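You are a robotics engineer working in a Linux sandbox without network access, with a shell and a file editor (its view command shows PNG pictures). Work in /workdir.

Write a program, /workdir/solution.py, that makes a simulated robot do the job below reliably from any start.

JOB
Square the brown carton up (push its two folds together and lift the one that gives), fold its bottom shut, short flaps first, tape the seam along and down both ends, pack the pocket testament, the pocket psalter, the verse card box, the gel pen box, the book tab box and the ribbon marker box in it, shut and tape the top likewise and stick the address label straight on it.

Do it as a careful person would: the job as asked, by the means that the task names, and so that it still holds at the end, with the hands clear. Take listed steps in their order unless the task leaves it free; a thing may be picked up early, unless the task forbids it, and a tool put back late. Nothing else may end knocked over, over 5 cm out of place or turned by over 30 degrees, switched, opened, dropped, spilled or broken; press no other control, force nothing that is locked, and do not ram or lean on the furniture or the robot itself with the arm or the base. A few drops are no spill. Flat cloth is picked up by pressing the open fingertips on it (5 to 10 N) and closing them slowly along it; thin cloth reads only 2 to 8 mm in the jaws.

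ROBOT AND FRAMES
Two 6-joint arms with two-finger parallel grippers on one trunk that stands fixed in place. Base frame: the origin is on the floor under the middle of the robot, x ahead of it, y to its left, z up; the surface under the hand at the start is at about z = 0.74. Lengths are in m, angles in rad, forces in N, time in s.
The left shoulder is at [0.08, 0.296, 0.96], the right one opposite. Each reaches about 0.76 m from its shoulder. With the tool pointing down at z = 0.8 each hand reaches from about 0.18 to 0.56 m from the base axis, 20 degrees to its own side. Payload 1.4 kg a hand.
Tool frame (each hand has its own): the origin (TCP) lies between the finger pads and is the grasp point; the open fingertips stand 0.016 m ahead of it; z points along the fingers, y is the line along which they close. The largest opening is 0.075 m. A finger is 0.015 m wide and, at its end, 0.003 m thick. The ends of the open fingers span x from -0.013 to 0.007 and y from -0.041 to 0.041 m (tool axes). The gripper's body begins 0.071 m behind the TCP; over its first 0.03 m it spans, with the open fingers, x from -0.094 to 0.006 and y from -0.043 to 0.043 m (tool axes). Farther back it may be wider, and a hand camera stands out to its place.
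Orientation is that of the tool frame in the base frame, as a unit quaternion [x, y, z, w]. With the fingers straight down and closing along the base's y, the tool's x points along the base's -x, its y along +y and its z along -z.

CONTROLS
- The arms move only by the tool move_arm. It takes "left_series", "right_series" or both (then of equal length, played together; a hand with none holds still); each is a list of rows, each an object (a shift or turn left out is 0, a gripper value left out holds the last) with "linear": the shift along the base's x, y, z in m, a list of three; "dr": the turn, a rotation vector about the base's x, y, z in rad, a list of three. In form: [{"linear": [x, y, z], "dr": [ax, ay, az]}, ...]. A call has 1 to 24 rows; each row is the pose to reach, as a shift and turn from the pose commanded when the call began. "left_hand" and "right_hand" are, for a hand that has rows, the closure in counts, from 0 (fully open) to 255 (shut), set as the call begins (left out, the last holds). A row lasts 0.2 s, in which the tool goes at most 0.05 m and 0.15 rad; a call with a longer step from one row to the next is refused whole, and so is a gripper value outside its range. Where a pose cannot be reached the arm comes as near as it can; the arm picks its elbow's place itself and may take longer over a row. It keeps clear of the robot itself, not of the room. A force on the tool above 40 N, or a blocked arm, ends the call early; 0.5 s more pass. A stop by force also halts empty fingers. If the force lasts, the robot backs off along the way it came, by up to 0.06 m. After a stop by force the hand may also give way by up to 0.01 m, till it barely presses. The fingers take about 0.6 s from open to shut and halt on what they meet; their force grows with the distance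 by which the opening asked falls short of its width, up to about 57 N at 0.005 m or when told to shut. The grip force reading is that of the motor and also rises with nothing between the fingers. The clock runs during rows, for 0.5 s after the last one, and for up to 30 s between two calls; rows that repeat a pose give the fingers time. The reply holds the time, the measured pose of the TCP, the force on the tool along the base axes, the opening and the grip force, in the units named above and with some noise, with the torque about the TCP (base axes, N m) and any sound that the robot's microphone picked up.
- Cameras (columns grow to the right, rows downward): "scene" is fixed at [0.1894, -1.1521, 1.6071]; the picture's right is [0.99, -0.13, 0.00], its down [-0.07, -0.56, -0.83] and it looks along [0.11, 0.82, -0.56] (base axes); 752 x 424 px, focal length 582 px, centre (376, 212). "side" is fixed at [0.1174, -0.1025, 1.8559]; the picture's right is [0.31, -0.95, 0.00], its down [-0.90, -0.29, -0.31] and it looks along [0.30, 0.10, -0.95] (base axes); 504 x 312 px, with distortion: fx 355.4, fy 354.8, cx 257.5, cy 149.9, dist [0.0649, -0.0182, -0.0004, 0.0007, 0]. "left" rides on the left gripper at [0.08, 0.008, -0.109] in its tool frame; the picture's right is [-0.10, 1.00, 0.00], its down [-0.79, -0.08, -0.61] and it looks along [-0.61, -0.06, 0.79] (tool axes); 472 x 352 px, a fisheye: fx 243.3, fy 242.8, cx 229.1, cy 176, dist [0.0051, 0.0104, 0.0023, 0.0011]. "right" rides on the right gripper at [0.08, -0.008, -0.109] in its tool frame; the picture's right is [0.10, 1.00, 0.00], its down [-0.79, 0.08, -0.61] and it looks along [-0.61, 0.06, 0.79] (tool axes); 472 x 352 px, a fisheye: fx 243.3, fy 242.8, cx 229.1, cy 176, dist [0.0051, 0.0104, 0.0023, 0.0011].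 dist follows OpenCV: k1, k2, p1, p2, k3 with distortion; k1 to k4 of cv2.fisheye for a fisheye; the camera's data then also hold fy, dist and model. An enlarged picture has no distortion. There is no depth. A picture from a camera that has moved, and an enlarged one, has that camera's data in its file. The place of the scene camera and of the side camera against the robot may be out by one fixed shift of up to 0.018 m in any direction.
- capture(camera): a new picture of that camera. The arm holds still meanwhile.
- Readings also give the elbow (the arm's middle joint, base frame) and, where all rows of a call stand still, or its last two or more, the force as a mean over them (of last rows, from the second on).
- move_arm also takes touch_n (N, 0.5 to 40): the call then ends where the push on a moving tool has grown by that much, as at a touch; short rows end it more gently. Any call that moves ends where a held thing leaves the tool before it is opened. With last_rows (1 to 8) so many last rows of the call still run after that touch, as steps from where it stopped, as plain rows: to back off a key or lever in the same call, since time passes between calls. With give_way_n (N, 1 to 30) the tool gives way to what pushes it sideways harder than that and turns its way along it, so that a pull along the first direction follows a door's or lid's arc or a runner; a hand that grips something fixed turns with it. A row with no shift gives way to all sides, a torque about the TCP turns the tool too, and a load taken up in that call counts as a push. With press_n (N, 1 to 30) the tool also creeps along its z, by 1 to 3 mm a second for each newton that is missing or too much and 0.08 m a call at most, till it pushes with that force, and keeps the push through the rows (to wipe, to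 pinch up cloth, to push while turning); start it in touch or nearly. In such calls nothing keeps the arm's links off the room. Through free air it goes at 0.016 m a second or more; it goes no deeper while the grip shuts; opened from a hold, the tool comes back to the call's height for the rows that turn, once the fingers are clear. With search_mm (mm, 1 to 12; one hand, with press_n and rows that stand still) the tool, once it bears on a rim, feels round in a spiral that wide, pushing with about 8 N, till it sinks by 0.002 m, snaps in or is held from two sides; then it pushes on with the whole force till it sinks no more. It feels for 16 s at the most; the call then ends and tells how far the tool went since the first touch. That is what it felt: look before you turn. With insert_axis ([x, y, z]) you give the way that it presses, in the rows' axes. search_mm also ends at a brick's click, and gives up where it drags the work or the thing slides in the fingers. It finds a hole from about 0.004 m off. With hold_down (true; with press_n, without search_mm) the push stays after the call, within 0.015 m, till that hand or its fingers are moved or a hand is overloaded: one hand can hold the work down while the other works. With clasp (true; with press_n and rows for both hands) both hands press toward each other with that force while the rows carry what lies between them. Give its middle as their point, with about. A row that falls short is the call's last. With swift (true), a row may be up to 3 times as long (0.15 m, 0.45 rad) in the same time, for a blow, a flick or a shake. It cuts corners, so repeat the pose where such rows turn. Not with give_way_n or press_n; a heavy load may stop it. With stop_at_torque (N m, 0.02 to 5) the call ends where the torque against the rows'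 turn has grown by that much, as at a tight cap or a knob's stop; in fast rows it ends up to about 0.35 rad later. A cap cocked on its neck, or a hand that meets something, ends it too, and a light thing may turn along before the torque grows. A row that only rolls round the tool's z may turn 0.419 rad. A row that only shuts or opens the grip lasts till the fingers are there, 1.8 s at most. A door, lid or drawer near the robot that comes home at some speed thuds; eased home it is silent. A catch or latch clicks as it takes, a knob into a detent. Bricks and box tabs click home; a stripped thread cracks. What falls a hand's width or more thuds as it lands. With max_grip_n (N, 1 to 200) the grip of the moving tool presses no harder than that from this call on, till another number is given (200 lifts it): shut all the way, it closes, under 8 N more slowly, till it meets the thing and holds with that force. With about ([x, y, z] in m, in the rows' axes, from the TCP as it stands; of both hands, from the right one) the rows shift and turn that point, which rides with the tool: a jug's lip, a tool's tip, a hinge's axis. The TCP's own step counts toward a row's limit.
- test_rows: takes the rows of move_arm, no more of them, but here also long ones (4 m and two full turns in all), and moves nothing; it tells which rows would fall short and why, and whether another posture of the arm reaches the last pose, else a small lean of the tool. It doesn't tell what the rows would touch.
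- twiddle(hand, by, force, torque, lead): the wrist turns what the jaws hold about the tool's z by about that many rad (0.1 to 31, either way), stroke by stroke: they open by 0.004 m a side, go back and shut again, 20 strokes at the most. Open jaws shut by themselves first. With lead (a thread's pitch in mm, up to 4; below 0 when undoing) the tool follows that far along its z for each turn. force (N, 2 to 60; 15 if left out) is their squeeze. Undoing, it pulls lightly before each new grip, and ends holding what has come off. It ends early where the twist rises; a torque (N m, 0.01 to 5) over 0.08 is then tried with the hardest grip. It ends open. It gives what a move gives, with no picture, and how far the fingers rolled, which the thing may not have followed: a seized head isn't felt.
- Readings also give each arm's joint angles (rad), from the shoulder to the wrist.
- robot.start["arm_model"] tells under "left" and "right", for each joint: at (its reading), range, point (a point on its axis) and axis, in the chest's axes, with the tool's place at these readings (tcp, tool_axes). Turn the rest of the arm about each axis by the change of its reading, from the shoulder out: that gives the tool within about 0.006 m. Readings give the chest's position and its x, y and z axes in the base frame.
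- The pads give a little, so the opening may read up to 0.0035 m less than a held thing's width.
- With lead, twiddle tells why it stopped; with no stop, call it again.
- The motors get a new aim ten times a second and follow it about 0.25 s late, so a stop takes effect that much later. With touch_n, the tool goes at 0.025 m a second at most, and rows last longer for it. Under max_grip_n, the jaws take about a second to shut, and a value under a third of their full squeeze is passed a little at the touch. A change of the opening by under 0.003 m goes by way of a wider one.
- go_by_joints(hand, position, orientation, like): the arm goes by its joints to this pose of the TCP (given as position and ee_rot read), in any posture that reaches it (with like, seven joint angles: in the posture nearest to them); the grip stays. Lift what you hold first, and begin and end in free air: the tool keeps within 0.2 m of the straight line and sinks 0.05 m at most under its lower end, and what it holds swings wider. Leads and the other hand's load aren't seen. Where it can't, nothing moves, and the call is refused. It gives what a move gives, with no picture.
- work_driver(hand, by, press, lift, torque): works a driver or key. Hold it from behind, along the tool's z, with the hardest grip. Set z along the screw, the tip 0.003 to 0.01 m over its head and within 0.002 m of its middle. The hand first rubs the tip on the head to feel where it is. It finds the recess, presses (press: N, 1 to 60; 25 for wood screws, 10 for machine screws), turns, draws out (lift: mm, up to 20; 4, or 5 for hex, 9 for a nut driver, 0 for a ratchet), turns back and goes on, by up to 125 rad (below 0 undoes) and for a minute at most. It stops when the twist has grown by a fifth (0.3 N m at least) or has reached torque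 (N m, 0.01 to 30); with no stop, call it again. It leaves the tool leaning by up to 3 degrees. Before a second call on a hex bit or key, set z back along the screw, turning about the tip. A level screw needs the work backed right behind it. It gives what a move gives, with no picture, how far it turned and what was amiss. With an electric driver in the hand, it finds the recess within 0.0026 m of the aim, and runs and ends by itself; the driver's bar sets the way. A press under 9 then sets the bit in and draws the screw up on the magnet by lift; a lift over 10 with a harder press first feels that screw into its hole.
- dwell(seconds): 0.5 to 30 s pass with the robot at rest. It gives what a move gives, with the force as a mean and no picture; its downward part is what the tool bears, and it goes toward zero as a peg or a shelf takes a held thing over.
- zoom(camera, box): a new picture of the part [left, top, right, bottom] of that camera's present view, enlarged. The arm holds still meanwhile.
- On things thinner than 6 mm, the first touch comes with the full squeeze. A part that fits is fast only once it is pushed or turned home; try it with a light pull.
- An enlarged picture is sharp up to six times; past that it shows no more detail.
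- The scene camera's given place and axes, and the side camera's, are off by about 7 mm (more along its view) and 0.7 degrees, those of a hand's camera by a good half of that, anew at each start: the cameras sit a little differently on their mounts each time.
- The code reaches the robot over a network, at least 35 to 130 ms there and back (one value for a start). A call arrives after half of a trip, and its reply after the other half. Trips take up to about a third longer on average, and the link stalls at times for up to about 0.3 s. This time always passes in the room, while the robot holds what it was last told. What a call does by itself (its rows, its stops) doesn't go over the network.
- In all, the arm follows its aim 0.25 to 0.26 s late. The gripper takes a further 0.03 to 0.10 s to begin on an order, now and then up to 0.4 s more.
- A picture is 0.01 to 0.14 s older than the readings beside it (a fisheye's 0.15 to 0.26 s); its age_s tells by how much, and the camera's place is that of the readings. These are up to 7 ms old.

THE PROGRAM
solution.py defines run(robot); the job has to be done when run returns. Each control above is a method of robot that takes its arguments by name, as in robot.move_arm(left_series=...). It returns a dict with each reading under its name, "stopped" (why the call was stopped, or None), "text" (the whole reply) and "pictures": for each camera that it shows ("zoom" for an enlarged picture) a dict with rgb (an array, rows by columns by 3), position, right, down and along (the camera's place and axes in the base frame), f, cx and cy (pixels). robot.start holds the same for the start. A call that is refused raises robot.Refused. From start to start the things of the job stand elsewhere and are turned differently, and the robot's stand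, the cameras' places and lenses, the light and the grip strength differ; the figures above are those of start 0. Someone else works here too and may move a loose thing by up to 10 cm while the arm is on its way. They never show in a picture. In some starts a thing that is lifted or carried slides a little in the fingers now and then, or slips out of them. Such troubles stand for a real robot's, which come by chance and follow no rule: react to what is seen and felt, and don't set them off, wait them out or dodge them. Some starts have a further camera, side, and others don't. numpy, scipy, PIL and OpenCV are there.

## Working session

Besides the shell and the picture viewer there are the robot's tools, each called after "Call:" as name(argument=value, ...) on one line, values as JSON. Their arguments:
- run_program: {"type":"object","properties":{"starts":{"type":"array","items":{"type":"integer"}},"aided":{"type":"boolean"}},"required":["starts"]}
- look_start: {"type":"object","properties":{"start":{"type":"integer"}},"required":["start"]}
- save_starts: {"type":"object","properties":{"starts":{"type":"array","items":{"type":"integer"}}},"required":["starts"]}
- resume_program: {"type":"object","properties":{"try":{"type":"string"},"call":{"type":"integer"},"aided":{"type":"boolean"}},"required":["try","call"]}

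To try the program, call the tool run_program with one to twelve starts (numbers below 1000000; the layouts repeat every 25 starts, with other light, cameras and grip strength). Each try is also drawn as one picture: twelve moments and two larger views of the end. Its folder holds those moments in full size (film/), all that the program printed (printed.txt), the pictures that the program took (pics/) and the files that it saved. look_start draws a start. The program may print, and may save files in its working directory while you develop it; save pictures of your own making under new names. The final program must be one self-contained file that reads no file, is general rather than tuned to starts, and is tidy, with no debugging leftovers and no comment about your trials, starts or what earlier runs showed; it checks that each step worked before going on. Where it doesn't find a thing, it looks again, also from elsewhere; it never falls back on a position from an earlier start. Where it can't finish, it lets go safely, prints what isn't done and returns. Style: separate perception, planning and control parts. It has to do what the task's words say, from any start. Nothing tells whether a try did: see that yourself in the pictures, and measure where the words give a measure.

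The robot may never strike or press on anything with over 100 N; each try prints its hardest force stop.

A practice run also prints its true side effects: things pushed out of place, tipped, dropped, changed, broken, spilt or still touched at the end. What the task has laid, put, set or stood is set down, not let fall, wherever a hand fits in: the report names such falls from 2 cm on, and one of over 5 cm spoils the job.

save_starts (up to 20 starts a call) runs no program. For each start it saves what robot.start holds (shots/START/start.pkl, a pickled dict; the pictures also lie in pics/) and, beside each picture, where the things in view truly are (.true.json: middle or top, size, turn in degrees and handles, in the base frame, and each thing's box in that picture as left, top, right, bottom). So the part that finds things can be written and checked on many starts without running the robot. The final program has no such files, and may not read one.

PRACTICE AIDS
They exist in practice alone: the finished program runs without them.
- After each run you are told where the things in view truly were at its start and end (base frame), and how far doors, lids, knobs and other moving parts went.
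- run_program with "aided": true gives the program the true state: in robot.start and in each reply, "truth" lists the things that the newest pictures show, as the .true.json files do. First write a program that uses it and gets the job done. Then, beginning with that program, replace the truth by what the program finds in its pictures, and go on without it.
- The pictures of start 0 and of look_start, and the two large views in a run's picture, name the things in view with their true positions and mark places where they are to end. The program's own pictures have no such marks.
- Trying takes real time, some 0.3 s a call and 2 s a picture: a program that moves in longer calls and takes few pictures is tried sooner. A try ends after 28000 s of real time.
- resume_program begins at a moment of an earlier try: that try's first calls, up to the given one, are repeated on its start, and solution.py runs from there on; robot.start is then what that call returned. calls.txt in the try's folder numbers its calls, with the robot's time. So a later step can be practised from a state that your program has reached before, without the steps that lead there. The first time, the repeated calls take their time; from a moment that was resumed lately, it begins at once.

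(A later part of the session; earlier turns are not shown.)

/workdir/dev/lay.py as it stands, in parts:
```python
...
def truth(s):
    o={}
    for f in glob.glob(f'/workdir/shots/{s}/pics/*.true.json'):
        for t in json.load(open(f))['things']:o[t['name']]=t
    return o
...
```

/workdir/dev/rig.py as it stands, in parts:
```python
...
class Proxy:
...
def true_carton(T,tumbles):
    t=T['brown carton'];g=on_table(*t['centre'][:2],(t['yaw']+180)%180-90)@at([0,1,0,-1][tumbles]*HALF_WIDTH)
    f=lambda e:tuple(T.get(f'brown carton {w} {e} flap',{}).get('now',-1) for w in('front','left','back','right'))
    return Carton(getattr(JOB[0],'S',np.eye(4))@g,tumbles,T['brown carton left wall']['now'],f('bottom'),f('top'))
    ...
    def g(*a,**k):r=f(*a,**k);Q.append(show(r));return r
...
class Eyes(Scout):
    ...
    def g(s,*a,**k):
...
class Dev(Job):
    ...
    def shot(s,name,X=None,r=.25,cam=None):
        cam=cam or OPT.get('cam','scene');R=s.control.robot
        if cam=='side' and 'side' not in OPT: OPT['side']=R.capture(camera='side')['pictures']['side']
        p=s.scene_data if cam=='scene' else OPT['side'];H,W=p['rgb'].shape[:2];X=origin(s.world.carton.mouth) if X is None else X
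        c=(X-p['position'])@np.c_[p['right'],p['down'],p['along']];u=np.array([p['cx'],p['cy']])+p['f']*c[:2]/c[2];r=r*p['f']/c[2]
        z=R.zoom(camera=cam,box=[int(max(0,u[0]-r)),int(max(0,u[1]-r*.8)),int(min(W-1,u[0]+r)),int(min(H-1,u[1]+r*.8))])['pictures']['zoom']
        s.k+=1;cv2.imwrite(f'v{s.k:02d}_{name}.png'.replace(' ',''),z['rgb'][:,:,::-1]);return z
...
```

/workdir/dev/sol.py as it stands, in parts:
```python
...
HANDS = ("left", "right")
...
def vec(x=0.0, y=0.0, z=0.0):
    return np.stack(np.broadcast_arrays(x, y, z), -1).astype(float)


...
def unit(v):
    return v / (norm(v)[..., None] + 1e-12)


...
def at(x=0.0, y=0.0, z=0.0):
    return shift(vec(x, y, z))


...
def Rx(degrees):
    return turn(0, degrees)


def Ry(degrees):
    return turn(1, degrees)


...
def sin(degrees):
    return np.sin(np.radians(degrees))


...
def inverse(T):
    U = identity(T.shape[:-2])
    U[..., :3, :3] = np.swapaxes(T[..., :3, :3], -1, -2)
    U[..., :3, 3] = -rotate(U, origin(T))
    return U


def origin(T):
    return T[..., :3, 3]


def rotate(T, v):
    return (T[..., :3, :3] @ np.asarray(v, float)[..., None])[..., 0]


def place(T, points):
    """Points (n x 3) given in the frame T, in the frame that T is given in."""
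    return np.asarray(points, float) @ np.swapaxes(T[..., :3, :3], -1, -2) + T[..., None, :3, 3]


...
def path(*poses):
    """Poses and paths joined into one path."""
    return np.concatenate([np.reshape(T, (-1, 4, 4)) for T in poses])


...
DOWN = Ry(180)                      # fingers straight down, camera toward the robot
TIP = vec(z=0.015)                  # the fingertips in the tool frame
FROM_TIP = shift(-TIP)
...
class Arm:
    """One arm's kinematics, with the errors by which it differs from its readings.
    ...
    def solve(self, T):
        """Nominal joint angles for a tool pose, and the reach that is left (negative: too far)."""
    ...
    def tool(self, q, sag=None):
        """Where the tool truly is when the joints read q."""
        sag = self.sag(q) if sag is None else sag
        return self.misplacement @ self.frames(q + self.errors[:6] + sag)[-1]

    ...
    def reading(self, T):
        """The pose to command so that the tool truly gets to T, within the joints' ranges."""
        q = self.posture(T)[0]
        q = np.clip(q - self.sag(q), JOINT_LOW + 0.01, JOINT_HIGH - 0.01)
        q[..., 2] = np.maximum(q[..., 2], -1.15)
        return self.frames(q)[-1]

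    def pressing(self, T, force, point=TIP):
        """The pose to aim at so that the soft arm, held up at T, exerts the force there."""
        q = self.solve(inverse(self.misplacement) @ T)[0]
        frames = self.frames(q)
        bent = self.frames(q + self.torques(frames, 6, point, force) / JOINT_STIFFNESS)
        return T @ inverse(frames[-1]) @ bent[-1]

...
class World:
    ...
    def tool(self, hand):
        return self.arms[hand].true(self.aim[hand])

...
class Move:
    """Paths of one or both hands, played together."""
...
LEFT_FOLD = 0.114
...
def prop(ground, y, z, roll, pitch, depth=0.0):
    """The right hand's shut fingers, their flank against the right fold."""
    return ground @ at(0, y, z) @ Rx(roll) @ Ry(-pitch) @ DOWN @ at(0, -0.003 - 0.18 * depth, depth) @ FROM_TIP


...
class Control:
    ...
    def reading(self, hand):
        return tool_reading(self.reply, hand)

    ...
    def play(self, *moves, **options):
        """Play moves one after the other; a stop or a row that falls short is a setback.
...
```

```bash
cd /workdir && for s in 313 317 315; do echo "--- $s"; W=200 tools/log '' $s 078 | sed -n '/== step 1/,$p' | sed 's/gun\[.*//' | grep -v -E 'crack.(lower|free)|stayed' | head -24; done
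```

```text
--- 313
== step 1 call 76 158s cpu 18 square the carton
 plan crack .13 5.5s left_pitch=0 right_pitch=16.6 left_x=0.025 right_x=-0.0297 brace:l.free[0]=0.13(finger/box) crease:l.free[13]=0.18(finger/box)
 #85 crack.brace l:e[0 1 2] F[-5 0 4] | carton[0.395,0.111,0.742] y-94.0 t0 
 #86 crack.meet r:e[-3 -12 1] F[-3 -6 5] | carton[0.395,0.111,0.742] y-94.0 t0 
 #87 crack.load l:e[4 8 -4] F[-3 4 2] r:e[-16 -28 -2] F[-5 -10 2] | carton[0.395,0.111,0.742] y-93.0 t0 
 #88 crack.lift l:e[12 24 -16] F[8 16 2] r:e[-28 -53 -11] F[-6 -16 -2] | carton[0.397,0.113,0.748] y-93.0 t3 
 #89 crack.crack l:e[27 59 -47] F[1 2 0] r:e[-62 -119 -35] F[-2 -3 0] | carton[0.398,0.113,0.742] y-93.0 t0 
stopped in row 13 (right hand): the arm was blocked (hand on something outside); the commanded pose is now the measured one
 *100 carton 404,103,-4 t0 w1 true -2,2,0 t0 w2 q .98 .97 1s
square the carton: the fold has not given
 plan crack -0.01 7.2s left_pitch=0 right_pitch=17.3 left_x=0.025 right_x=-0.03 brace:l.free[0]=-0.01(finger/box) crease:l.free[13]=0.06(finger/box)
 #111 crack.brace l:e[-3 -7 13] F[-3 6 14] | carton[0.396,0.111,0.745] y-93.0 t2 
 #112 crack.meet r:e[6 3 6] F[-5 -6 27] | carton[0.396,0.111,0.745] y-93.0 t2 
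 #113 crack.load l:e[2 5 5] F[-2 14 12] r:e[-6 -15 3] F[-6 -8 30] | carton[0.396,0.111,0.745] y-93.0 t2 
 #114 crack.lift l:e[-2 -6 2] F[3 1 -2] r:e[8 13 -2] F[2 0 -3] | carton[0.393,0.097,0.742] y-91.0 t0
 #115 crack.crack l:e[-3 -7 2] F[2 1 0] r:e[10 13 -1] F[-3 -3 2] | carton[0.393,0.097,0.742] y-91.0 t0
 #117 crack.crease l:e[-4 -9 4] F[0 0 -1] r:e[8 14 0] F[4 4 -1] | carton[0.393,0.097,0.742] y-91.0 t0
 *125 carton 400,90,-2 t0 w2 true -2,2,-1 t0 w2 q .97 .97 1s
square the carton: the fold has not given
 plan crack .21 7.1s left_pitch=0 right_pitch=20 left_x=0.025 right_x=-0.03 brace:l.free[0]=0.21(finger/box) crease:l.free[13]=0.29(finger/box)
 #136 crack.brace l:e[-5 -7 13] F[-1 8 14] | carton[0.393,0.097,0.745] y-91.0 t2 
 #137 crack.meet r:e[6 3 6] F[-7 -5 30] | carton[0.392,0.097,0.745] y-91.0 t2 
 #138 crack.load l:e[0 3 6] F[4 15 15] r:e[-6 -16 2] F[-8 -8 33] | carton[0.392,0.097,0.745] y-91.0 t2 
 #139 crack.lift l:e[-4 -7 3] F[3 2 -2] r:e[7 13 -2] F[1 0 -3] | carton[0.39,0.093,0.742] y-89.0 t0
--- 317
== step 1 call 80 164s cpu 13 square the carton
 plan crack .72 7.5s left_pitch=0 right_pitch=-10 left_x=-0.00321 right_x=0.0238 lower:r.free[0]=0.72(cam/stand) load:r.free[0]=0.78(finger/gun)
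 #89 crack.brace l:e[0 1 2] F[3 1 5] | carton[0.334,0.1,0.742] y-114.0 t0
 #90 crack.meet r:e[-3 -4 1] F[-2 -3 2] | carton[0.335,0.107,0.742] y-114.0 t0
 #91 crack.load l:e[7 11 -6] F[-4 7 3] r:e[-14 -20 1] F[1 -4 0] | carton[0.333,0.108,0.742] y-113.0 t0
 #92 crack.lift l:e[15 26 -19] F[9 14 3] r:e[-31 -43 -4] F[-1 -12 -2] | carton[0.331,0.11,0.748] y-112.0 t4
 #93 crack.crack l:e[30 58 -49] F[1 0 2] r:e[-72 -99 -20] F[0 -2 -2] | carton[0.33,0.108,0.742] y-112.0 t0
stopped in row 12 (right hand): the arm was blocked; the commanded pose is now the measured one
 *104 carton 317,110,-22 t0 w2 true 0,1,0 t0 w2 q .92 .93 1s
square the carton: the fold has not given
 plan crack .77 6.4s left_pitch=0 right_pitch=-10 left_x=-0.00228 right_x=0.0206 lower:r.free[0]=0.77(cam/stand) load:r.free[0]=0.83(finger/gun)
 #115 crack.brace l:e[-2 -5 2] F[-2 0 2] | carton[0.329,0.105,0.746] y-112.0 t2
 #116 crack.meet r:e[1 -2 7] F[4 -8 23] | carton[0.329,0.105,0.746] y-112.0 t2
 #117 crack.load l:e[3 2 -5] F[2 4 0] r:e[-11 -18 7] F[2 -10 24] | carton[0.329,0.106,0.746] y-112.0 t2
 #118 crack.lift l:e[-1 -5 0] F[0 1 -1] r:e[8 9 -2] F[5 2 -4] | carton[0.318,0.084,0.742] y-111.0 t0
 #119 crack.crack l:e[-1 -5 0] F[3 0 0] r:e[8 9 -2] F[-3 -3 1] | carton[0.318,0.084,0.742] y-111.0 t0
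 #121 crack.crease l:e[-3 -6 2] F[2 0 -1] r:e[9 10 -1] F[2 2 1] | carton[0.318,0.084,0.742] y-111.0 t0
 *129 carton 305,89,-20 t0 w2 true 0,2,1 t0 w2 q .95 .95 1s
square the carton: the fold has not given
 plan crack .57 12.4s left_pitch=0 right_pitch=-10 left_x=-0.00585 right_x=0.0222 lower:r.free[0]=0.57(cam/stand) load:r.free[0]=0.64(finger/gun)
 #140 crack.brace l:e[-3 -5 2] F[-3 1 3] | carton[0.318,0.083,0.746] y-111.0 t2
 #141 crack.meet r:e[2 -1 6] F[5 -7 24] | carton[0.318,0.083,0.746] y-111.0 t2
 #142 crack.load l:e[2 2 -4] F[4 5 0] r:e[-10 -17 7] F[4 -9 26] | carton[0.318,0.084,0.746] y-111.0 t2
 #143 crack.lift l:e[-1 -3 -2] F[-4 0 1] r:e[8 9 -3] F[1 -1 -2] | carton[0.309,0.061,0.757] y-110.0 t4
--- 315
== step 1 call 83 182s cpu 14 square the carton
 plan crack 1.00 .1s left_pitch=0 right_pitch=0 left_x=0 right_x=0 
 #92 crack.brace l:e[0 -1 9] F[-1 4 13] | 
 #93 crack.meet r:e[-4 -12 1] F[-4 -8 2] | 
 #94 crack.load l:e[1 3 2] F[0 3 6] r:e[-16 -28 0] F[2 -4 1] | 
 #95 crack.lift l:e[0 1 -2] F[1 1 -2] r:e[-1 -2 -2] F[5 2 -4] | 
 #96 crack.crack l:e[0 1 -1] F[1 2 -1] r:e[-1 -2 -2] F[-2 -1 0] | 
 #98 crack.crease l:e[-5 -10 10] F[3 -1 3] r:e[0 -1 -1] F[3 4 0] | 
 *106 carton 376,180,-10 t0 w3 true 4,4,1 t0 w2 q .68 .67 1s
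square the carton: the fold has not given
 plan crack -0.21 13.7s left_pitch=20 right_pitch=5.35 left_x=-0.03 right_x=-0.00977 free:l.free[0]=-0.21(finger/box)
 #117 crack.brace l:e[0 -2 8] F[-3 8 17] | 
 #118 crack.meet r:e[-6 -16 1] F[-3 -8 2] | 
 #119 crack.load l:e[7 2 2] F[0 3 9] r:e[-15 -35 0] F[2 -6 4] | 
 #120 crack.lift l:e[2 3 0] F[-2 1 4] r:e[-6 -16 -5] F[0 -4 -4] | 
 #121 crack.crack l:e[0 1 -1] F[1 2 0] r:e[-2 -6 -4] F[-3 -4 0] TTT | 
 #123 crack.crease l:e[-9 -14 11] F[-4 -2 5] r:e[0 -1 -2] F[4 5 -1] | 
 *131 carton 412,322,-7 t0 w3 true 6,2,0 t0 w2 q .30 .33 .64 .33 2s
square the carton: the fold has not given
 plan crack -7.83 9.5s left_pitch=7.59 right_pitch=20 left_x=-0.0261 right_x=-0.03 crease:r.joint[12]=-7.83[62 73 -77 90 22 68]
square the carton: there is no room for the hands
FAIL gave up
```

```bash
cd /workdir && for s in 300 301 302 305 307 309 321 322; do echo "--- $s"; W=200 tools/log 'plan crack|crack.(brace|lift|crack)|calibrate.*J' $s 078 | sed 's/gun\[.*//; s/ q .*//' | tail -5; done; for s in 312 313 315 317; do tools/log 'calibrate.*J' $s 078 | tail -1; done
```

```text
--- 300
 *65 calibrate 323,66,1 J [2 4 -1 1 -2 -1]
 plan crack .95 .6s left_pitch=0 right_pitch=10.3 left_x=0.00511 right_x=-0.0111 
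 #87 crack.brace l:e[-1 0 1] F[-2 1 6] | carton[0.335,0.068,0.742] y-89.0 t0 
 #90 crack.lift l:e[4 22 -17] F[1 12 -1] r:e[-13 -42 -5] F[-1 -13 -3] | carton[0.339,0.074,0.749] y-89.0 t4 
 #91 crack.crack l:e[9 44 -42] F[2 25 0] r:e[-25 -87 -20] F[2 -26 5] | carton[0.34,0.074,0.742] y-89.0 t0 lw=12 
--- 301
 *62 calibrate 404,124,-10 J [2 -2 5 0 2 -1]
 plan crack .55 12.8s left_pitch=0 right_pitch=1.6 left_x=0.025 right_x=-0.00211 brace:l.free[0]=0.55(finger/box) crease:l.free[13]=0.64(finger/box)
 #86 crack.brace l:e[-1 2 1] F[2 2 2] | carton[0.411,0.121,0.742] y-100.0 t0 
 #89 crack.lift l:e[13 28 -19] F[8 14 0] r:e[-26 -46 -6] F[-4 -13 -4] | carton[0.415,0.126,0.748] y-100.0 t4 
 #90 crack.crack l:e[24 56 -47] F[8 27 -3] r:e[-52 -94 -22] F[-11 -30 4] | carton[0.416,0.127,0.742] y-99.0 t0 lw=13 
--- 302
 *68 calibrate 412,62,10 J [5 0 5 0 -4 -1]
 plan crack .60 10.5s left_pitch=6.43 right_pitch=15.9 left_x=0.0125 right_x=-0.03 brace:l.free[0]=0.61(finger/box) free:l.free[0]=0.60(finger/box)
 #90 crack.brace l:e[0 -2 4] F[0 2 8] | carton[0.424,0.054,0.742] y-81.0 t0 
 #93 crack.lift l:e[0 20 -14] F[1 14 -1] r:e[-3 -41 -4] F[1 -12 -2] | carton[0.435,0.058,0.748] y-84.0 t3 
 #94 crack.crack l:e[4 43 -39] F[-6 24 2] r:e[0 -82 -13] F[-2 -26 4] | carton[0.436,0.058,0.742] y-83.0 t0 lw=12 
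--- 305
 *68 calibrate 384,-19,17 J [1 0 1 -1 2 1]
 plan crack .11 8.1s left_pitch=0 right_pitch=20 left_x=-3.42e-06 right_x=-0.03 lower:r.free[0]=0.11(finger/gun)
 #90 crack.brace l:e[-2 0 3] F[-3 4 8] | carton[0.386,-0.017,0.742] y-73.0 t0 
 #93 crack.lift l:e[-16 23 -20] F[-5 12 2] r:e[14 -36 0] F[2 -14 -2] | carton[0.39,-0.012,0.748] y-75.0 t3 
 #94 crack.crack l:e[-23 46 -50] F[-9 29 -3] r:e[30 -73 -6] F[6 -28 3] | carton[0.392,-0.013,0.742] y-75.0 t0 lw=11 
--- 307
 *69 calibrate 481,23,1 J [2 0 2 -2 0 0]
 plan crack -0.15 11.2s left_pitch=0 right_pitch=7.59 left_x=0.025 right_x=-0.03 lower:r.free[0]=-0.15(finger/gun) brace:l.free[0]=-0.11(finger/box)
 #92 crack.brace l:e[0 -1 4] F[-2 1 5] | carton[0.483,0.02,0.742] y-89.0 t0 
 #95 crack.lift l:e[5 24 -15] F[7 11 2] r:e[-10 -38 -2] F[5 -10 -1] | carton[0.494,0.025,0.749] y-91.0 t4 
 #96 crack.crack l:e[13 50 -40] F[10 26 -1] r:e[-18 -80 -12] F[-7 -26 4] | carton[0.495,0.025,0.742] y-91.0 t0 lw=12 
--- 309
 *69 calibrate 433,-28,0 J [0 -1 -2 2 -1 0]
 plan crack .59 6.6s left_pitch=12.7 right_pitch=3.86 left_x=-0.0202 right_x=-0.0129 brace:l.free[0]=0.63(finger/box) free:l.free[0]=0.59(finger/box)
 #91 crack.brace l:e[0 -1 2] F[-5 2 6] | carton[0.437,-0.03,0.742] y-90.0 t0 
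 #94 crack.lift l:e[-2 25 -19] F[-1 13 -2] r:e[1 -37 -1] F[1 -12 -2] | carton[0.438,-0.025,0.749] y-90.0 t3 
 #95 crack.crack l:e[0 50 -46] F[2 27 -5] r:e[4 -75 -9] F[-2 -27 3] | carton[0.438,-0.025,0.742] y-90.0 t0 lw=12 
--- 321
 *62 calibrate 409,116,5 J [2 1 0 -2 -1 4]
 plan crack .30 5.8s left_pitch=6.03 right_pitch=20 left_x=-0.0226 right_x=-0.03 lower:r.free[0]=0.30(finger/gun)
 #84 crack.brace l:e[-2 0 2] F[-5 2 6] | carton[0.411,0.115,0.742] y-85.0 t0 
 #87 crack.lift l:e[1 24 -16] F[2 15 -2] r:e[-7 -44 -7] F[-2 -14 -1] | carton[0.413,0.12,0.749] y-85.0 t3 
 #88 crack.crack l:e[7 47 -42] F[0 26 4] r:e[-9 -91 -24] F[-2 -29 3] | carton[0.414,0.121,0.749] y-85.0 t3 
--- 322
 *62 calibrate 507,-47,1 J [0 -4 3 -3 -1 5]
 plan crack .97 .6s left_pitch=0 right_pitch=6.39 left_x=0.00191 right_x=-0.0115 
 #84 crack.brace l:e[1 1 5] F[-2 1 6] | carton[0.498,-0.058,0.742] y-90.0 t0 
 #87 crack.lift l:e[0 28 -15] F[3 13 0] r:e[-1 -40 -1] F[0 -14 -2] | carton[0.498,-0.053,0.748] y-91.0 t3 
 #88 crack.crack l:e[3 54 -41] F[-7 29 1] r:e[0 -82 -7] F[6 -28 3] | carton[0.498,-0.054,0.742] y-91.0 t0 lw=11 
 *68 calibrate 395,89,13 J [-1 0 0 -2 -2 0] q 18 views min .61 med .76 16s
 *63 calibrate 405,102,-4 J [-4 3 -1 0 3 -3] q 17 views min .66 med .80 16s
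 *68 calibrate 359,127,-13 J [0 0 -2 2 1 0] q 18 views min .27 med .61 12s
 *67 calibrate 322,103,-24 J [5 1 -1 0 -1 2] q 18 views min .63 med .76 12s
```

```bash
cd /workdir && sed -n '150,200p' dev/rig.py; cat > dev/xcrack.py <<'E'
import sys; sys.path.insert(0,'/workdir/dev')
import rig
from sol import *
def go(robot,src,tilt=35,down=5,lp=0,rp=0,lx=0,rx=0,roll=-5,lift=.025,rz=.004,top=30,shots=False,rdown=0):
    job=rig.run(robot,src=src,step=1,upto=0,verbose=False);w,c=job.world,job.control;R=c.robot
    g,(L,Rr)=w.carton.ground,w.arms.values()
    def onl(y=LEFT_FOLD,z=0.,t=tilt): return g@at(lx,y,z+.005*sin(lp))@Rx(-t)@Ry(-lp)@DOWN@at(y=.002)@FROM_TIP
    onr=lambda y,z:prop(g@at(rx),y,z,roll,rp)
    def show(s):
        o=s
        for h in HANDS:
            T=inverse(g)@c.tool(h);o+=f" {h[0]}:{np.round(place(T,[TIP])[0]*1e3).astype(int)} t{np.degrees(np.arctan2(T[1,2],-T[2,2])):.0f} F{np.round(rotate(inverse(g),c.reply[h+'_ft_force'])).astype(int)} dq{np.degrees(Arm(h).solve(c.reading(h))[0]-Arm(h).solve(w.aim[h])[0])[3:5].round().astype(int)}"
        print(o,'w',R.truth['brown carton left wall']['now'],'t',R.truth['brown carton']['tilt'],R.truth['brown carton']['centre'][2])
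    c.go(Move({'left':onl(.126,.05,12),'right':onr(-.274,.05)},opening=dict.fromkeys(HANDS,0.)))
    c.play(Move({'left':onl(.126,.008,12),'right':onr(-.274,rz)},.02))
    c.play(Move({'left':L.pressing(onl(.126,0,12),vec(z=-down))},.004,1));show('down')
    c.play(Move({'left':L.pressing(onl(),vec(z=-down))},.004,1));show('brace')
    c.play(Move({'right':onr(-.253,rz)},.005,1));show('meet')
    def squeeze(lift,force):
        push=rotate(g,unit(vec(lx-rx,.37,-lift-.005)))*force
        return {'left':L.pressing(onl(),-push-vec(z=down)),'right':Rr.pressing(onr(-.256,rz+lift),push)}
    c.play(Move(squeeze(0,6),.008));show('load')
    for f in range(12,top+1,2):
        try:c.play(Move(squeeze(lift,f),.008))
        except Setback as e:print(e);show('stop');break
        show(f'f{f}')
        if shots and f==16:
            job.shot('l',origin(g@at(lx,.114)),.035);job.shot('r',origin(g@at(rx,-.26,.03)),.035)
        if R.truth['brown carton left wall']['now']>6:break
    return job
E
cat > solution.py <<'E'
import sys; sys.path.insert(0,'/workdir/dev')
import xcrack
def run(robot): xcrack.go(robot,'078_start312',lx=-.03,rx=.02,lp=20,shots=True,top=34)
E
tools/build
```

```text
    else: job.scene_data=robot.start['pictures']['scene'];Scout.__init__(job.scout,job.control)
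    S=job.steps()
    for i in range(step,len(S)+1):
        pickle.dump((R.n,R.truth,job.scout.cameras,{k:v for k,v in job.__dict__.items() if k not in('control','scout','views')}),open(f'snap{i:02d}.pkl','wb'))
        print(f"== step {i} call {R.n} {job.control.reply['time']:.0f}s cpu {time.process_time():.0f}",S[i][0] if i<len(S) else 'end')
        if i>upto or i==len(S):
            if OPT.get('end'):job.shot('end',cam=OPT['end'])
            break
        try:
            if not job.attempt(*S[i]):print('FAIL gave up');job.give_up();break
        except Exception: print('FAIL',[f'{f.name}:{f.lineno}' for f in traceback.extract_tb(sys.exc_info()[2])][1:],repr(sys.exc_info()[1]));break
    return job
```

Call:
resume_program(try="078_start312", call=81, aided=true)

```text
start 312: the program crashed; ended at 187 s after 5 calls; force stops 1, the hardest at 49 N; side effects: none; picture: runs/079_start312/film.png
truly, at the start (base frame, m): brown carton middle [0.389, 0.088, 0.742], turned -77.0 degrees; pocket testament middle [0.319, 0.254, 0.752], turned -84.0 degrees; brown carton inside top [0.345, 0.078, 0.818], turned -77.0 degrees; pocket psalter middle [0.335, 0.352, 0.749], turned -117.0 degrees; verse card box middle [0.432, 0.259, 0.752], turned -90.0 degrees; gel pen box middle [0.565, 0.36, 0.751], turned -9.0 degrees; book tab box middle [0.471, 0.387, 0.75], turned 179.0 degrees; ribbon marker box middle [0.659, 0.241, 0.75], turned -103.0 degrees; address label middle [0.388, -0.429, 0.815], turned -101.0 degrees; brown carton back bottom flap middle [0.336, -0.078, 0.751], turned to 0.0 degrees (shut 90.0, open 0.0); brown carton front bottom flap middle [0.302, 0.068, 0.742], turned to 0.0 degrees (shut 90.0, open 0.0); brown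 carton left bottom flap middle [0.298, 0.103, 0.748], turned to 0.0 degrees (shut 90.0, open 0.0); brown carton right bottom flap middle [0.347, -0.111, 0.744], turned to -0.0 degrees (shut 90.0, open 0.0); brown carton back wall middle [0.422, -0.058, 0.751], turned to 178.0 degrees (shut 90.0, open 0.0); brown carton left wall middle [0.381, 0.122, 0.748], turned to 2.0 degrees (shut 90.0, open 0.0); brown carton right wall middle [0.43, -0.093, 0.744], turned to 2.0 degrees (shut 90.0, open 0.0)
truly, at the end (base frame, m): brown carton middle [0.389, 0.088, 0.742], turned -77.0 degrees; pocket testament middle [0.319, 0.254, 0.752], turned -84.0 degrees; brown carton inside top [0.345, 0.078, 0.818], turned -77.0 degrees; pocket psalter middle [0.335, 0.352, 0.749], turned -117.0 degrees; verse card box middle [0.432, 0.259, 0.752], turned -90.0 degrees; gel pen box middle [0.565, 0.36, 0.751], turned -9.0 degrees; book tab box middle [0.471, 0.387, 0.75], turned 179.0 degrees; ribbon marker box middle [0.659, 0.241, 0.75], turned -103.0 degrees; address label middle [0.388, -0.429, 0.815], turned -101.0 degrees; red tape gun middle [0.425, -0.261, 0.769], turned 3.0 degrees; brown carton right wall middle [0.43, -0.093, 0.744], turned to 2.0 degrees (shut 90.0, open 0.0); brown carton left wall middle [0.381, 0.122, 0.748], turned to 2.0 degrees (shut 90.0, open 0.0); brown carton left bottom flap middle [0.298, 0.103, 0.748], turned to 0.0 degrees (shut 90.0, open 0.0); brown carton back wall middle [0.422, -0.058, 0.751], turned to 178.0 degrees (shut 90.0, open 0.0); brown carton right bottom flap middle [0.347, -0.111, 0.744], turned to -0.0 degrees (shut 90.0, open 0.0); brown carton back top flap middle [0.509, -0.038, 0.751], turned to 0.0 degrees (shut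 90.0, open 0.0)
truly, parts that move: brown carton back bottom flap turns from 90 (shut) to 0 (open) degrees: 0 at the start, 0 to 0 on the way, 0 at the end; brown carton front bottom flap turns from 90 (shut) to 0 (open) degrees: 0 at the start, 0 to 0 on the way, 0 at the end; brown carton left bottom flap turns from 90 (shut) to 0 (open) degrees: 0 at the start, 0 to 0 on the way, 0 at the end; brown carton right bottom flap turns from 90 (shut) to 0 (open) degrees: -0 at the start, -0 to -0 on the way, -0 at the end; brown carton back wall turns from 90 (shut) to 0 (open) degrees: 178 at the start, 178 to 178 on the way, 178 at the end; brown carton left wall turns from 90 (shut) to 0 (open) degrees: 2 at the start, 2 to 2 on the way, 2 at the end; brown carton right wall turns from 90 (shut) to 0 (open) degrees: 2 at the start, 2 to 2 on the way, 2 at the end; brown carton left top flap turns from 90 (shut) to 0 (open) degrees: 0 at the start, 0 to 0 on the way, 0 at the end
Traceback (most recent call last):
  File "solution.py", line 3, in run
    def run(robot): xcrack.go(robot,'078_start312',lx=-.03,rx=.02,lp=20,shots=True,top=34)
                    ~~~~~~~~~^^^^^^^^^^^^^^^^^^^^^^^^^^^^^^^^^^^^^^^^^^^^^^^^^^^^^^^^^^^^^
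  File "/workdir/dev/xcrack.py", line 17, in go
    c.play(Move({'left':L.pressing(onl(),vec(z=-down))},.004,1));show('brace')
    ~~~~~~^^^^^^^^^^^^^^^^^^^^^^^^^^^^^^^^^^^^^^^^^^^^^^^^^^^^^^
  File "/workdir/dev/rig.py", line 38, in play
    LABS[:]=[getattr(m,'label',None) for m in moves];self.heard=[];_play(self,*moves,**o)
                                                                   ~~~~~^^^^^^^^^^^^^^^^^
  File "/workdir/dev/sol.py", line 1952, in play
    self.follow(replace(move, paths={h: shift(trim[h]) @ poses for h, poses in move.paths.items()}), options)
    ~~~~~~~~~~~^^^^^^^^^^^^^^^^^^^^^^^^^^^^^^^^^^^^^^^^^^^^^^^^^^^^^^^^^^^^^^^^^^^^^^^^^^^^^^^^^^^^^^^^^^^^^^
  File "/workdir/dev/rig.py", line 41, in follow
    try:_follow(self,m,o)
        ~~~~~~~^^^^^^^^^^
  File "/workdir/dev/sol.py", line 1972, in follow
    self.send(batch, {**closures, **options})
    ~~~~~~~~~^^^^^^^^^^^^^^^^^^^^^^^^^^^^^^^^
  File "/workdir/dev/rig.py", line 60, in send
    try:_send(self,rows,o)
        ~~~~~^^^^^^^^^^^^^
  File "/workdir/dev/sol.py", line 1989, in send
    raise Setback(trouble)
sol.Setback: stopped in row 5 (left hand): the force on the tool passed its limit at 49 N (the readings are from after the stop); the commanded pose is now the measured one
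```

```bash
cd /workdir && tools/log . 312 079; tools/v 2 600 'v*' 312 079
```

```text
== step 1 call 81 172s cpu 1 square the carton
down l:[-36 131 2] t-11 F[-3 4 21] dq[1 0] r:[19 -277 7] t-5 F[0 -1 2] dq[0 0] w 2.0 t 0 .742
ls: cannot access '/workdir/runs/079_start312/v*.png': No such file or directory
Traceback (most recent call last):
  File "/workdir/tools/mont.py", line 18, in <module>
    cv2.imwrite('/workdir/view/'+out+'.png',np.vstack(rows))
                                            ~~~~~~~~~^^^^^^
ValueError: need at least one array to concatenate
```

```bash
cd /workdir && cat > dev/xcrack.py <<'E'
import sys; sys.path.insert(0,'/workdir/dev')
import rig
from sol import *
def go(job,tilt=35,down=5,lp=0,rp=0,lx=0,rx=0,roll=-5,lift=.025,rz=.004,top=30,shots=False,lz=0):
    print('---',tilt,down,lp,rp,lx,rx,roll,lift,rz,lz)
    w,c=job.world,job.control;R=c.robot
    g,(L,Rr)=rig.true_carton(R.truth,0).ground,w.arms.values();dz=[0]
    def onl(y=LEFT_FOLD,z=0.,t=tilt): return g@at(lx,y,z+dz[0]+.005*sin(lp))@Rx(-t)@Ry(-lp)@DOWN@at(y=.002)@FROM_TIP
    onr=lambda y,z:prop(g@at(rx),y,z,roll,rp)
    def show(s):
        o=s
        for h in HANDS:
            T=inverse(g)@c.tool(h);o+=f" {h[0]}:{np.round(place(T,[TIP])[0]*1e3).astype(int)} t{np.degrees(np.arctan2(T[1,2],-T[2,2])):.0f} F{np.round(rotate(inverse(g),c.reply[h+'_ft_force'])).astype(int)} dq{np.degrees(Arm(h).solve(c.reading(h))[0]-Arm(h).solve(w.aim[h])[0])[3:5].round().astype(int)}"
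        return f"{o} w {R.truth['brown carton left wall']['now']} t {R.truth['brown carton']['tilt']}"
    c.go(Move({'left':onl(.126,.05,15),'right':onr(-.274,.05)},opening=dict.fromkeys(HANDS,0.)))
    c.play(Move({'left':onl(.126,.008,15),'right':onr(-.274,rz)},.02))
    c.play(Move({'left':onl(.126,-.001,15)},.004,1));print(show('down'))
    dz[0]=place(c.tool('left'),[TIP])[0][2]-place(onl(.126,0,15),[TIP])[0][2]
    c.play(Move({'left':path(onl(.126,.003,15),onl(z=.003))},.004,1))
    c.play(Move({'left':L.pressing(onl(z=lz),vec(z=-down))},.004,1));print(show('brace'))
    c.play(Move({'right':onr(-.253,rz)},.005,1))
    def squeeze(lift,force):
        push=rotate(g,unit(vec(lx-rx,.37,-lift-.005)))*force
        return {'left':L.pressing(onl(z=lz),-push-vec(z=down)),'right':Rr.pressing(onr(-.256,rz+lift),push)}
    c.play(Move(squeeze(0,6),.008))
    for f in range(12,top+1,2):
        try:c.play(Move(squeeze(lift,f),.008))
        except Setback as e:print(e);break
        if shots and f==14:
            job.shot('l',origin(g@at(lx,.114)),.035);job.shot('r',origin(g@at(rx,-.26,.03)),.035)
        if R.truth['brown carton left wall']['now']>6:break
    print(show(f'f{f}'))
    c.play(Move(squeeze(0,2),.015),Move({'left':onl(.12,.004),'right':onr(-.272,rz)},.015),Move({'left':onl(.126,.05,15),'right':onr(-.274,.05)}))
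    print(R.truth['brown carton left wall']['now'])
E
cat > solution.py <<'E'
import sys; sys.path.insert(0,'/workdir/dev')
import rig
from xcrack import go
def run(robot):
    job=rig.run(robot,src='078_start312',step=1,upto=0,verbose=False)
    try:
        go(job,lx=-.03,rx=.02,lp=20,shots=True,top=26)
        go(job,lx=0,rx=.02,lp=0,tilt=28,top=26,shots=True)
        go(job,lx=0,rx=.02,lp=0,tilt=28,top=26,lift=.008)
        go(job,lx=0,rx=.02,lp=0,tilt=28,top=26,lift=.05)
        go(job,lx=0,rx=.02,lp=0,tilt=28,top=26,roll=18,rz=.007)
        go(job,lx=-.03,rx=.02,lp=20,top=26)
    except Exception as e:print(repr(e))
E
tools/build
```

```text
(no output)
```

Call:
resume_program(try="078_start312", call=81, aided=true)

```text
start 312: the program ran to its end; ended at 297 s after 100 calls; force stops 0; side effects: none; picture: runs/080_start312/film.png
truly, at the start (base frame, m): brown carton middle [0.389, 0.088, 0.742], turned -77.0 degrees; pocket testament middle [0.319, 0.254, 0.752], turned -84.0 degrees; brown carton inside top [0.345, 0.078, 0.818], turned -77.0 degrees; pocket psalter middle [0.335, 0.352, 0.749], turned -117.0 degrees; verse card box middle [0.432, 0.259, 0.752], turned -90.0 degrees; gel pen box middle [0.565, 0.36, 0.751], turned -9.0 degrees; book tab box middle [0.471, 0.387, 0.75], turned 179.0 degrees; ribbon marker box middle [0.659, 0.241, 0.75], turned -103.0 degrees; address label middle [0.388, -0.429, 0.815], turned -101.0 degrees; brown carton back bottom flap middle [0.336, -0.078, 0.751], turned to 0.0 degrees (shut 90.0, open 0.0); brown carton front bottom flap middle [0.302, 0.068, 0.742], turned to 0.0 degrees (shut 90.0, open 0.0); brown carton left bottom flap middle [0.298, 0.103, 0.748], turned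 to 0.0 degrees (shut 90.0, open 0.0); brown carton right bottom flap middle [0.347, -0.111, 0.744], turned to -0.0 degrees (shut 90.0, open 0.0); brown carton back wall middle [0.422, -0.058, 0.751], turned to 178.0 degrees (shut 90.0, open 0.0); brown carton left wall middle [0.381, 0.122, 0.748], turned to 2.0 degrees (shut 90.0, open 0.0); brown carton right wall middle [0.43, -0.093, 0.744], turned to 2.0 degrees (shut 90.0, open 0.0)
truly, at the end (base frame, m): brown carton middle [0.377, 0.114, 0.742], turned -76.0 degrees; pocket testament middle [0.312, 0.266, 0.752], turned -80.0 degrees; brown carton inside top [0.333, 0.103, 0.818], turned -76.0 degrees; pocket psalter middle [0.335, 0.352, 0.749], turned -117.0 degrees; verse card box middle [0.43, 0.268, 0.752], turned -81.0 degrees; gel pen box middle [0.565, 0.36, 0.751], turned -9.0 degrees; book tab box middle [0.471, 0.387, 0.75], turned 179.0 degrees; ribbon marker box middle [0.659, 0.241, 0.75], turned -103.0 degrees; address label middle [0.388, -0.429, 0.815], turned -101.0 degrees; brown carton right wall middle [0.422, -0.066, 0.746], turned to 3.1 degrees (shut 90.0, open 0.0); brown carton left wall middle [0.368, 0.148, 0.75], turned to 3.1 degrees (shut 90.0, open 0.0); red tape gun middle [0.425, -0.261, 0.769], turned 3.0 degrees; brown carton left bottom flap middle [0.286, 0.127, 0.75], turned to 0.0 degrees (shut 90.0, open 0.0); brown carton right top flap middle [0.504, -0.045, 0.746], turned to -0.0 degrees (shut 90.0, open 0.0); brown carton back wall middle [0.413, -0.032, 0.754], turned to 176.9 degrees (shut 90.0, open 0.0); brown carton right bottom flap middle [0.339, -0.086, 0.746], turned to -0.0 degrees (shut 90.0, open 0.0)
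truly, parts that move: brown carton back bottom flap turns from 90 (shut) to 0 (open) degrees: 0 at the start, 0 to 0 on the way, 0 at the end; brown carton front bottom flap turns from 90 (shut) to 0 (open) degrees: 0 at the start, 0 to 0 on the way, 0 at the end; brown carton left bottom flap turns from 90 (shut) to 0 (open) degrees: 0 at the start, 0 to 0 on the way, 0 at the end; brown carton right bottom flap turns from 90 (shut) to 0 (open) degrees: -0 at the start, -0 to -0 on the way, -0 at the end; brown carton back wall turns from 90 (shut) to 0 (open) degrees: 178 at the start, 168.3 to 178 on the way, 176.9 at the end; brown carton left wall turns from 90 (shut) to 0 (open) degrees: 2 at the start, 2 to 11.7 on the way, 3.1 at the end; brown carton right wall turns from 90 (shut) to 0 (open) degrees: 2 at the start, 2 to 11.7 on the way, 3.1 at the end; brown carton left top flap turns from 90 (shut) to 0 (open) degrees: 0 at the start, 0 to 0 on the way, 0 at the end
```

```bash
cd /workdir && tools/log . 312 080; tools/v 4 400 'v*' 312 080
```

```text
== step 1 call 81 172s cpu 0 square the carton
--- 35 5 20 0 -0.03 .02 -5 .025 .004 0
down l:[-33 128 2] t-15 F[-4 4 17] dq[1 0] r:[18 -277 7] t-5 F[0 -1 2] dq[0 0] w 2.0 t 0
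brace l:[-33 117 2] t-35 F[-3 7 16] dq[-1 2] r:[18 -277 6] t-5 F[-1 -1 2] dq[0 0] w 2.0 t 0
f26 l:[-32 111 5] t-37 F[-7 24 1] dq[8 -11] r:[20 -251 28] t-4 F[7 -24 1] dq[0 19] w 2.0 t 3
2.0
--- 28 5 0 0 0 .02 -5 .025 .004 0
down l:[0 129 1] t-15 F[-3 2 6] dq[0 0] r:[19 -277 7] t-5 F[0 -1 2] dq[0 0] w 2.0 t 0
brace l:[-1 117 0] t-27 F[-1 1 10] dq[0 1] r:[19 -277 7] t-5 F[-2 -1 1] dq[0 0] w 2.0 t 0
f26 l:[0 112 3] t-29 F[-1 23 3] dq[8 -14] r:[20 -249 27] t-3 F[-5 -24 2] dq[2 19] w 2.0 t 3
2.0
--- 28 5 0 0 0 .02 -5 .008 .004 0
down l:[1 125 2] t-16 F[0 0 4] dq[0 1] r:[19 -275 5] t-5 F[-1 -1 2] dq[-1 0] w 2.0 t 0
brace l:[0 118 1] t-27 F[0 0 6] dq[1 1] r:[19 -274 5] t-5 F[-4 0 2] dq[-1 0] w 2.0 t 0
f26 l:[2 112 3] t-29 F[1 23 3] dq[8 -14] r:[21 -250 12] t-4 F[4 -24 2] dq[2 19] w 2.0 t 1
2.0
--- 28 5 0 0 0 .02 -5 .05 .004 0
down l:[2 122 3] t-16 F[0 0 5] dq[0 1] r:[21 -276 3] t-5 F[0 0 2] dq[0 0] w 2.0 t 0
brace l:[1 118 2] t-27 F[-2 -2 5] dq[0 1] r:[21 -276 3] t-5 F[-1 1 2] dq[0 0] w 2.0 t 0
f18 l:[3 113 4] t-28 F[5 15 -2] dq[5 -10] r:[21 -248 55] t-3 F[-2 -14 2] dq[3 12] w 10.5 t 4
2.7
--- 28 5 0 0 0 .02 18 .025 .007 0
down l:[2 123 3] t-17 F[1 -3 7] dq[0 1] r:[19 -278 7] t18 F[-6 1 2] dq[0 0] w 2.7 t 0
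brace l:[0 118 2] t-27 F[-1 0 4] dq[0 1] r:[20 -278 7] t18 F[-5 0 1] dq[0 0] w 2.7 t 0
f12 l:[4 114 2] t-28 F[3 9 -1] dq[2 -6] r:[18 -253 30] t19 F[8 -9 -1] dq[0 8] w 11.4 t 0
3.6
--- 35 5 20 0 -0.03 .02 -5 .025 .004 0
down l:[-29 123 3] t-17 F[-1 1 6] dq[0 2] r:[20 -275 5] t-5 F[-4 -2 1] dq[0 0] w 3.6 t 0
brace l:[-31 115 5] t-35 F[0 1 9] dq[-1 2] r:[19 -275 5] t-5 F[-2 0 2] dq[0 0] w 3.6 t 0
f12 l:[-31 112 6] t-36 F[-2 10 7] dq[2 -5] r:[21 -257 26] t-5 F[4 -13 -3] dq[0 9] w 11.7 t 0
3.1
```

```bash
cd /workdir
for s in 309 301 322; do echo "--- $s"; W=190 tools/log '' $s 078 | sed -n '/== step 2/,/== step 3/p' | sed 's/gun\[.*//; s/ q .*//; s/left_/l/g; s/right_/r/g' | grep -v -E 'carry.(near|free)|stayed' | head -15; done;  for s in 300 305; do echo "--- $s"; W=190 tools/log '' $s 078 | sed -n '/== step 2/,/== step 3/p' | sed 's/gun\[.*//; s/ q .*//; s/left_/l/g; s/right_/r/g' | grep -v -E 'carry.(near|free)|stayed' | head -7; done
```

```text
--- 309
== step 2 call 126 279s cpu 34 stand it bottom up
 plan carry 1.37 .1s x=0.375 y=-0.0501 yaw=3.01 margin=0.0417 nearer=0 spread=0.0497 ldip=38 rdip=24.1 lcone=46 rcone=43.2 cone_gain=5 
 #136 carry.clasp l:e[5 7 -5] F[1 7 2] r:e[6 -6 -1] F[0 -9 3] | carton[0.437,-0.072,0.742] y-89.0 t0
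 #138 carry.turn l:e[8 -3 20] F[-2 9 13] r:e[8 1 20] F[2 -15 16] | carton[0.422,-0.025,0.742] y-83.0 t0 lw=79
 #139 carry.land l:e[8 -3 36] F[0 16 21] r:e[7 2 36] F[0 -26 26] | carton[0.422,-0.024,0.742] y-83.0 t0 lw=79
 *150 carton 418,-27,7 t0 w81 true 0,-5,0 t0 w78
stand it bottom up: the carton has not turned
 plan carry .99 .2s x=0.388 y=-0.0501 yaw=3.01 margin=0.0417 nearer=-0.0119 spread=0.0497 ldip=38 rdip=24.1 lcone=46 rcone=44.1 cone_gain=5 
 #162 carry.clasp l:e[3 8 -7] F[-2 5 2] r:e[7 -5 -1] F[1 -7 -3] | carton[0.423,-0.026,0.742] y-83.0 t0 lw=80
 #164 carry.turn l:e[1 1 3] F[-3 2 4] r:e[-1 -2 -2] F[-8 -1 0] | carton[0.389,-0.013,0.762] y-94.0 t11 lw=61
 #165 carry.land l:e[1 0 4] F[-1 2 3] r:e[-1 -2 -2] F[-5 0 1] | carton[0.387,-0.013,0.761] y-95.0 t10 lw=58
 *176 carton 383,-11,-5 t0 w71 true 0,1,0 t0 w72
stand it bottom up: the carton has not turned
 plan raise .12 7.8s y=-0.068 lpitch=0 rpitch=10 brace:l.free[0]=0.12(finger/box)
 #186 raise.lower l:e[-2 1 4] F[-3 2 3] r:e[-1 0 1] F[0 0 3] | carton[0.387,-0.014,0.742] y-95.0 t0 lw=73
--- 301
== step 2 call 123 266s cpu 32 stand it bottom up
 plan carry .92 10.6s x=0.379 y=0.0234 yaw=6.75 margin=0.0369 nearer=0.000694 spread=0.05 ldip=39.1 rdip=26 lcone=37.7 rcone=45.4 cone_gain=-2.86 
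 #133 carry.clasp l:e[4 4 -2] F[-1 6 1] r:e[9 -7 -5] F[-1 -9 0] | carton[0.411,0.043,0.742] y-91.0 t0
 #135 carry.turn l:e[-3 2 -3] F[1 4 -1] r:e[-1 0 4] F[-7 -2 4] | carton[0.339,0.002,0.827] y-91.0 t43 lw=108
 #136 carry.land l:e[-3 2 -2] F[0 3 2] r:e[-1 0 4] F[3 -1 4] | carton[0.339,0.001,0.827] y-91.0 t42 lw=110
 *145 carton 300,9,8 t0 w91 true 1,-3,0 t0 w91
stand it bottom up: the carton has not turned
 plan carry .82 15.7s x=0.378 y=0.0214 yaw=6.64 margin=0.0287 nearer=-0.0117 spread=0.0481 ldip=50 rdip=25.8 lcone=27.5 rcone=40.1 cone_gain=4.76 near:r.free[0]=0.82(body/g
 #157 carry.clasp l:e[2 2 -2] F[-2 3 1] r:e[8 -3 0] F[1 -7 -5] | carton[0.307,0.009,0.742] y-82.0 t0
 #159 carry.turn l:e[-4 2 -4] F[-6 4 3] r:e[1 -7 -7] F[-8 -7 0] | carton[0.31,0.009,0.881] y-81.0 t89
 #160 carry.land l:e[-4 2 -2] F[-6 6 4] r:e[-1 -7 -5] F[0 -6 4] | carton[0.31,0.01,0.866] y-82.0 t90
 *171 carton 383,21,8 t1 w89 2/-3/0/1 true 4,-2,0 t1 w88 1/0/0/-0
== step 3 call 171 410s cpu 63 fold the bottom
--- 322
== step 2 call 119 237s cpu 17 stand it bottom up
 plan carry .96 1.7s x=0.376 y=-0.0578 yaw=1.84 margin=0.0383 nearer=-0.0115 spread=0.0519 ldip=41.5 rdip=23.1 lcone=42.1 rcone=43.8 cone_gain=2.86 
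 *135 carton 502,-92,-1 t0 w91 true 0,0,1 t0 w91
 plan carry .95 4.7s x=0.379 y=-0.0578 yaw=1.54 margin=0.0409 nearer=-0.00784 spread=0.0505 ldip=37 rdip=23.1 lcone=42.1 rcone=43.8 cone_gain=2.76 
 #141 carry.clasp l:e[6 7 -4] F[1 10 2] r:e[5 -7 0] F[0 -11 1] | carton[0.494,-0.101,0.742] y-93.0 t0
 #143 carry.turn l:e[0 1 -1] F[-4 0 2] r:e[0 -1 0] F[-4 -1 0] | carton[0.259,-0.067,0.844] y-71.0 t76 lw=70
 #144 carry.land l:e[0 0 1] F[-1 1 2] r:e[-2 0 2] F[-1 0 2] | carton[0.256,-0.068,0.849] y-69.0 t82 lw=69
 ?155 carton 379,-58,2 t1 w90 0/0/0/0 true 173,3,1 t0 w77
stand it bottom up: the carton is not to be seen
== step 3 call 157 342s cpu 29 fold the bottom
--- 300
== step 2 call 125 251s cpu 17 stand it bottom up
 plan carry .79 18.4s x=0.38 y=-0.024 yaw=1.88 margin=0.023 nearer=-0.0101 spread=0.0444 ldip=37.4 rdip=30.5 lcone=38.1 rcone=32.1 cone_gain=5.11 near:r.free[0]=0.79(body/g
 #135 carry.clasp l:e[6 4 -3] F[-2 8 1] r:e[5 -4 -2] F[0 -8 -4] | carton[0.337,-0.008,0.742] y-91.0 t0
 #137 carry.turn l:e[-3 6 -6] F[-8 4 0] r:e[0 -4 -3] F[-7 -4 0] | carton[0.314,-0.023,0.882] y-86.0 t89
 #138 carry.land l:e[-4 6 -4] F[0 6 2] r:e[-1 -4 -2] F[0 -5 3] | carton[0.314,-0.022,0.866] y-87.0 t90
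 *147 carton 381,-20,4 t1 w88 2/-2/-6/1 true 2,0,1 t1 w88 0/0/0/-0
== step 3 call 147 316s cpu 31 fold the bottom
--- 305
== step 2 call 125 271s cpu 31 stand it bottom up
 plan carry .85 18.1s x=0.382 y=-0.0479 yaw=3.32 margin=0.0268 nearer=-0.00545 spread=0.05 ldip=38.6 rdip=21.2 lcone=34.5 rcone=41.8 cone_gain=3.78 near:r.free[0]=0.85(body
 #135 carry.clasp l:e[4 4 -4] F[0 10 4] r:e[6 -6 -1] F[0 -11 -2] | carton[0.393,-0.054,0.742] y-91.0 t0
 #137 carry.turn l:e[-4 5 -5] F[5 6 -2] r:e[0 -7 -6] F[2 -4 0] | carton[0.307,-0.052,0.879] y-86.0 t89
 #138 carry.land l:e[-4 4 -1] F[-2 8 5] r:e[-1 -7 -2] F[0 -8 6] | carton[0.307,-0.052,0.866] y-86.0 t90
 *149 carton 384,-50,4 t1 w89 3/-2/-4/0 true 2,-1,-1 t1 w90 0/-0/-0/-0
== step 3 call 149 342s cpu 46 fold the bottom
```

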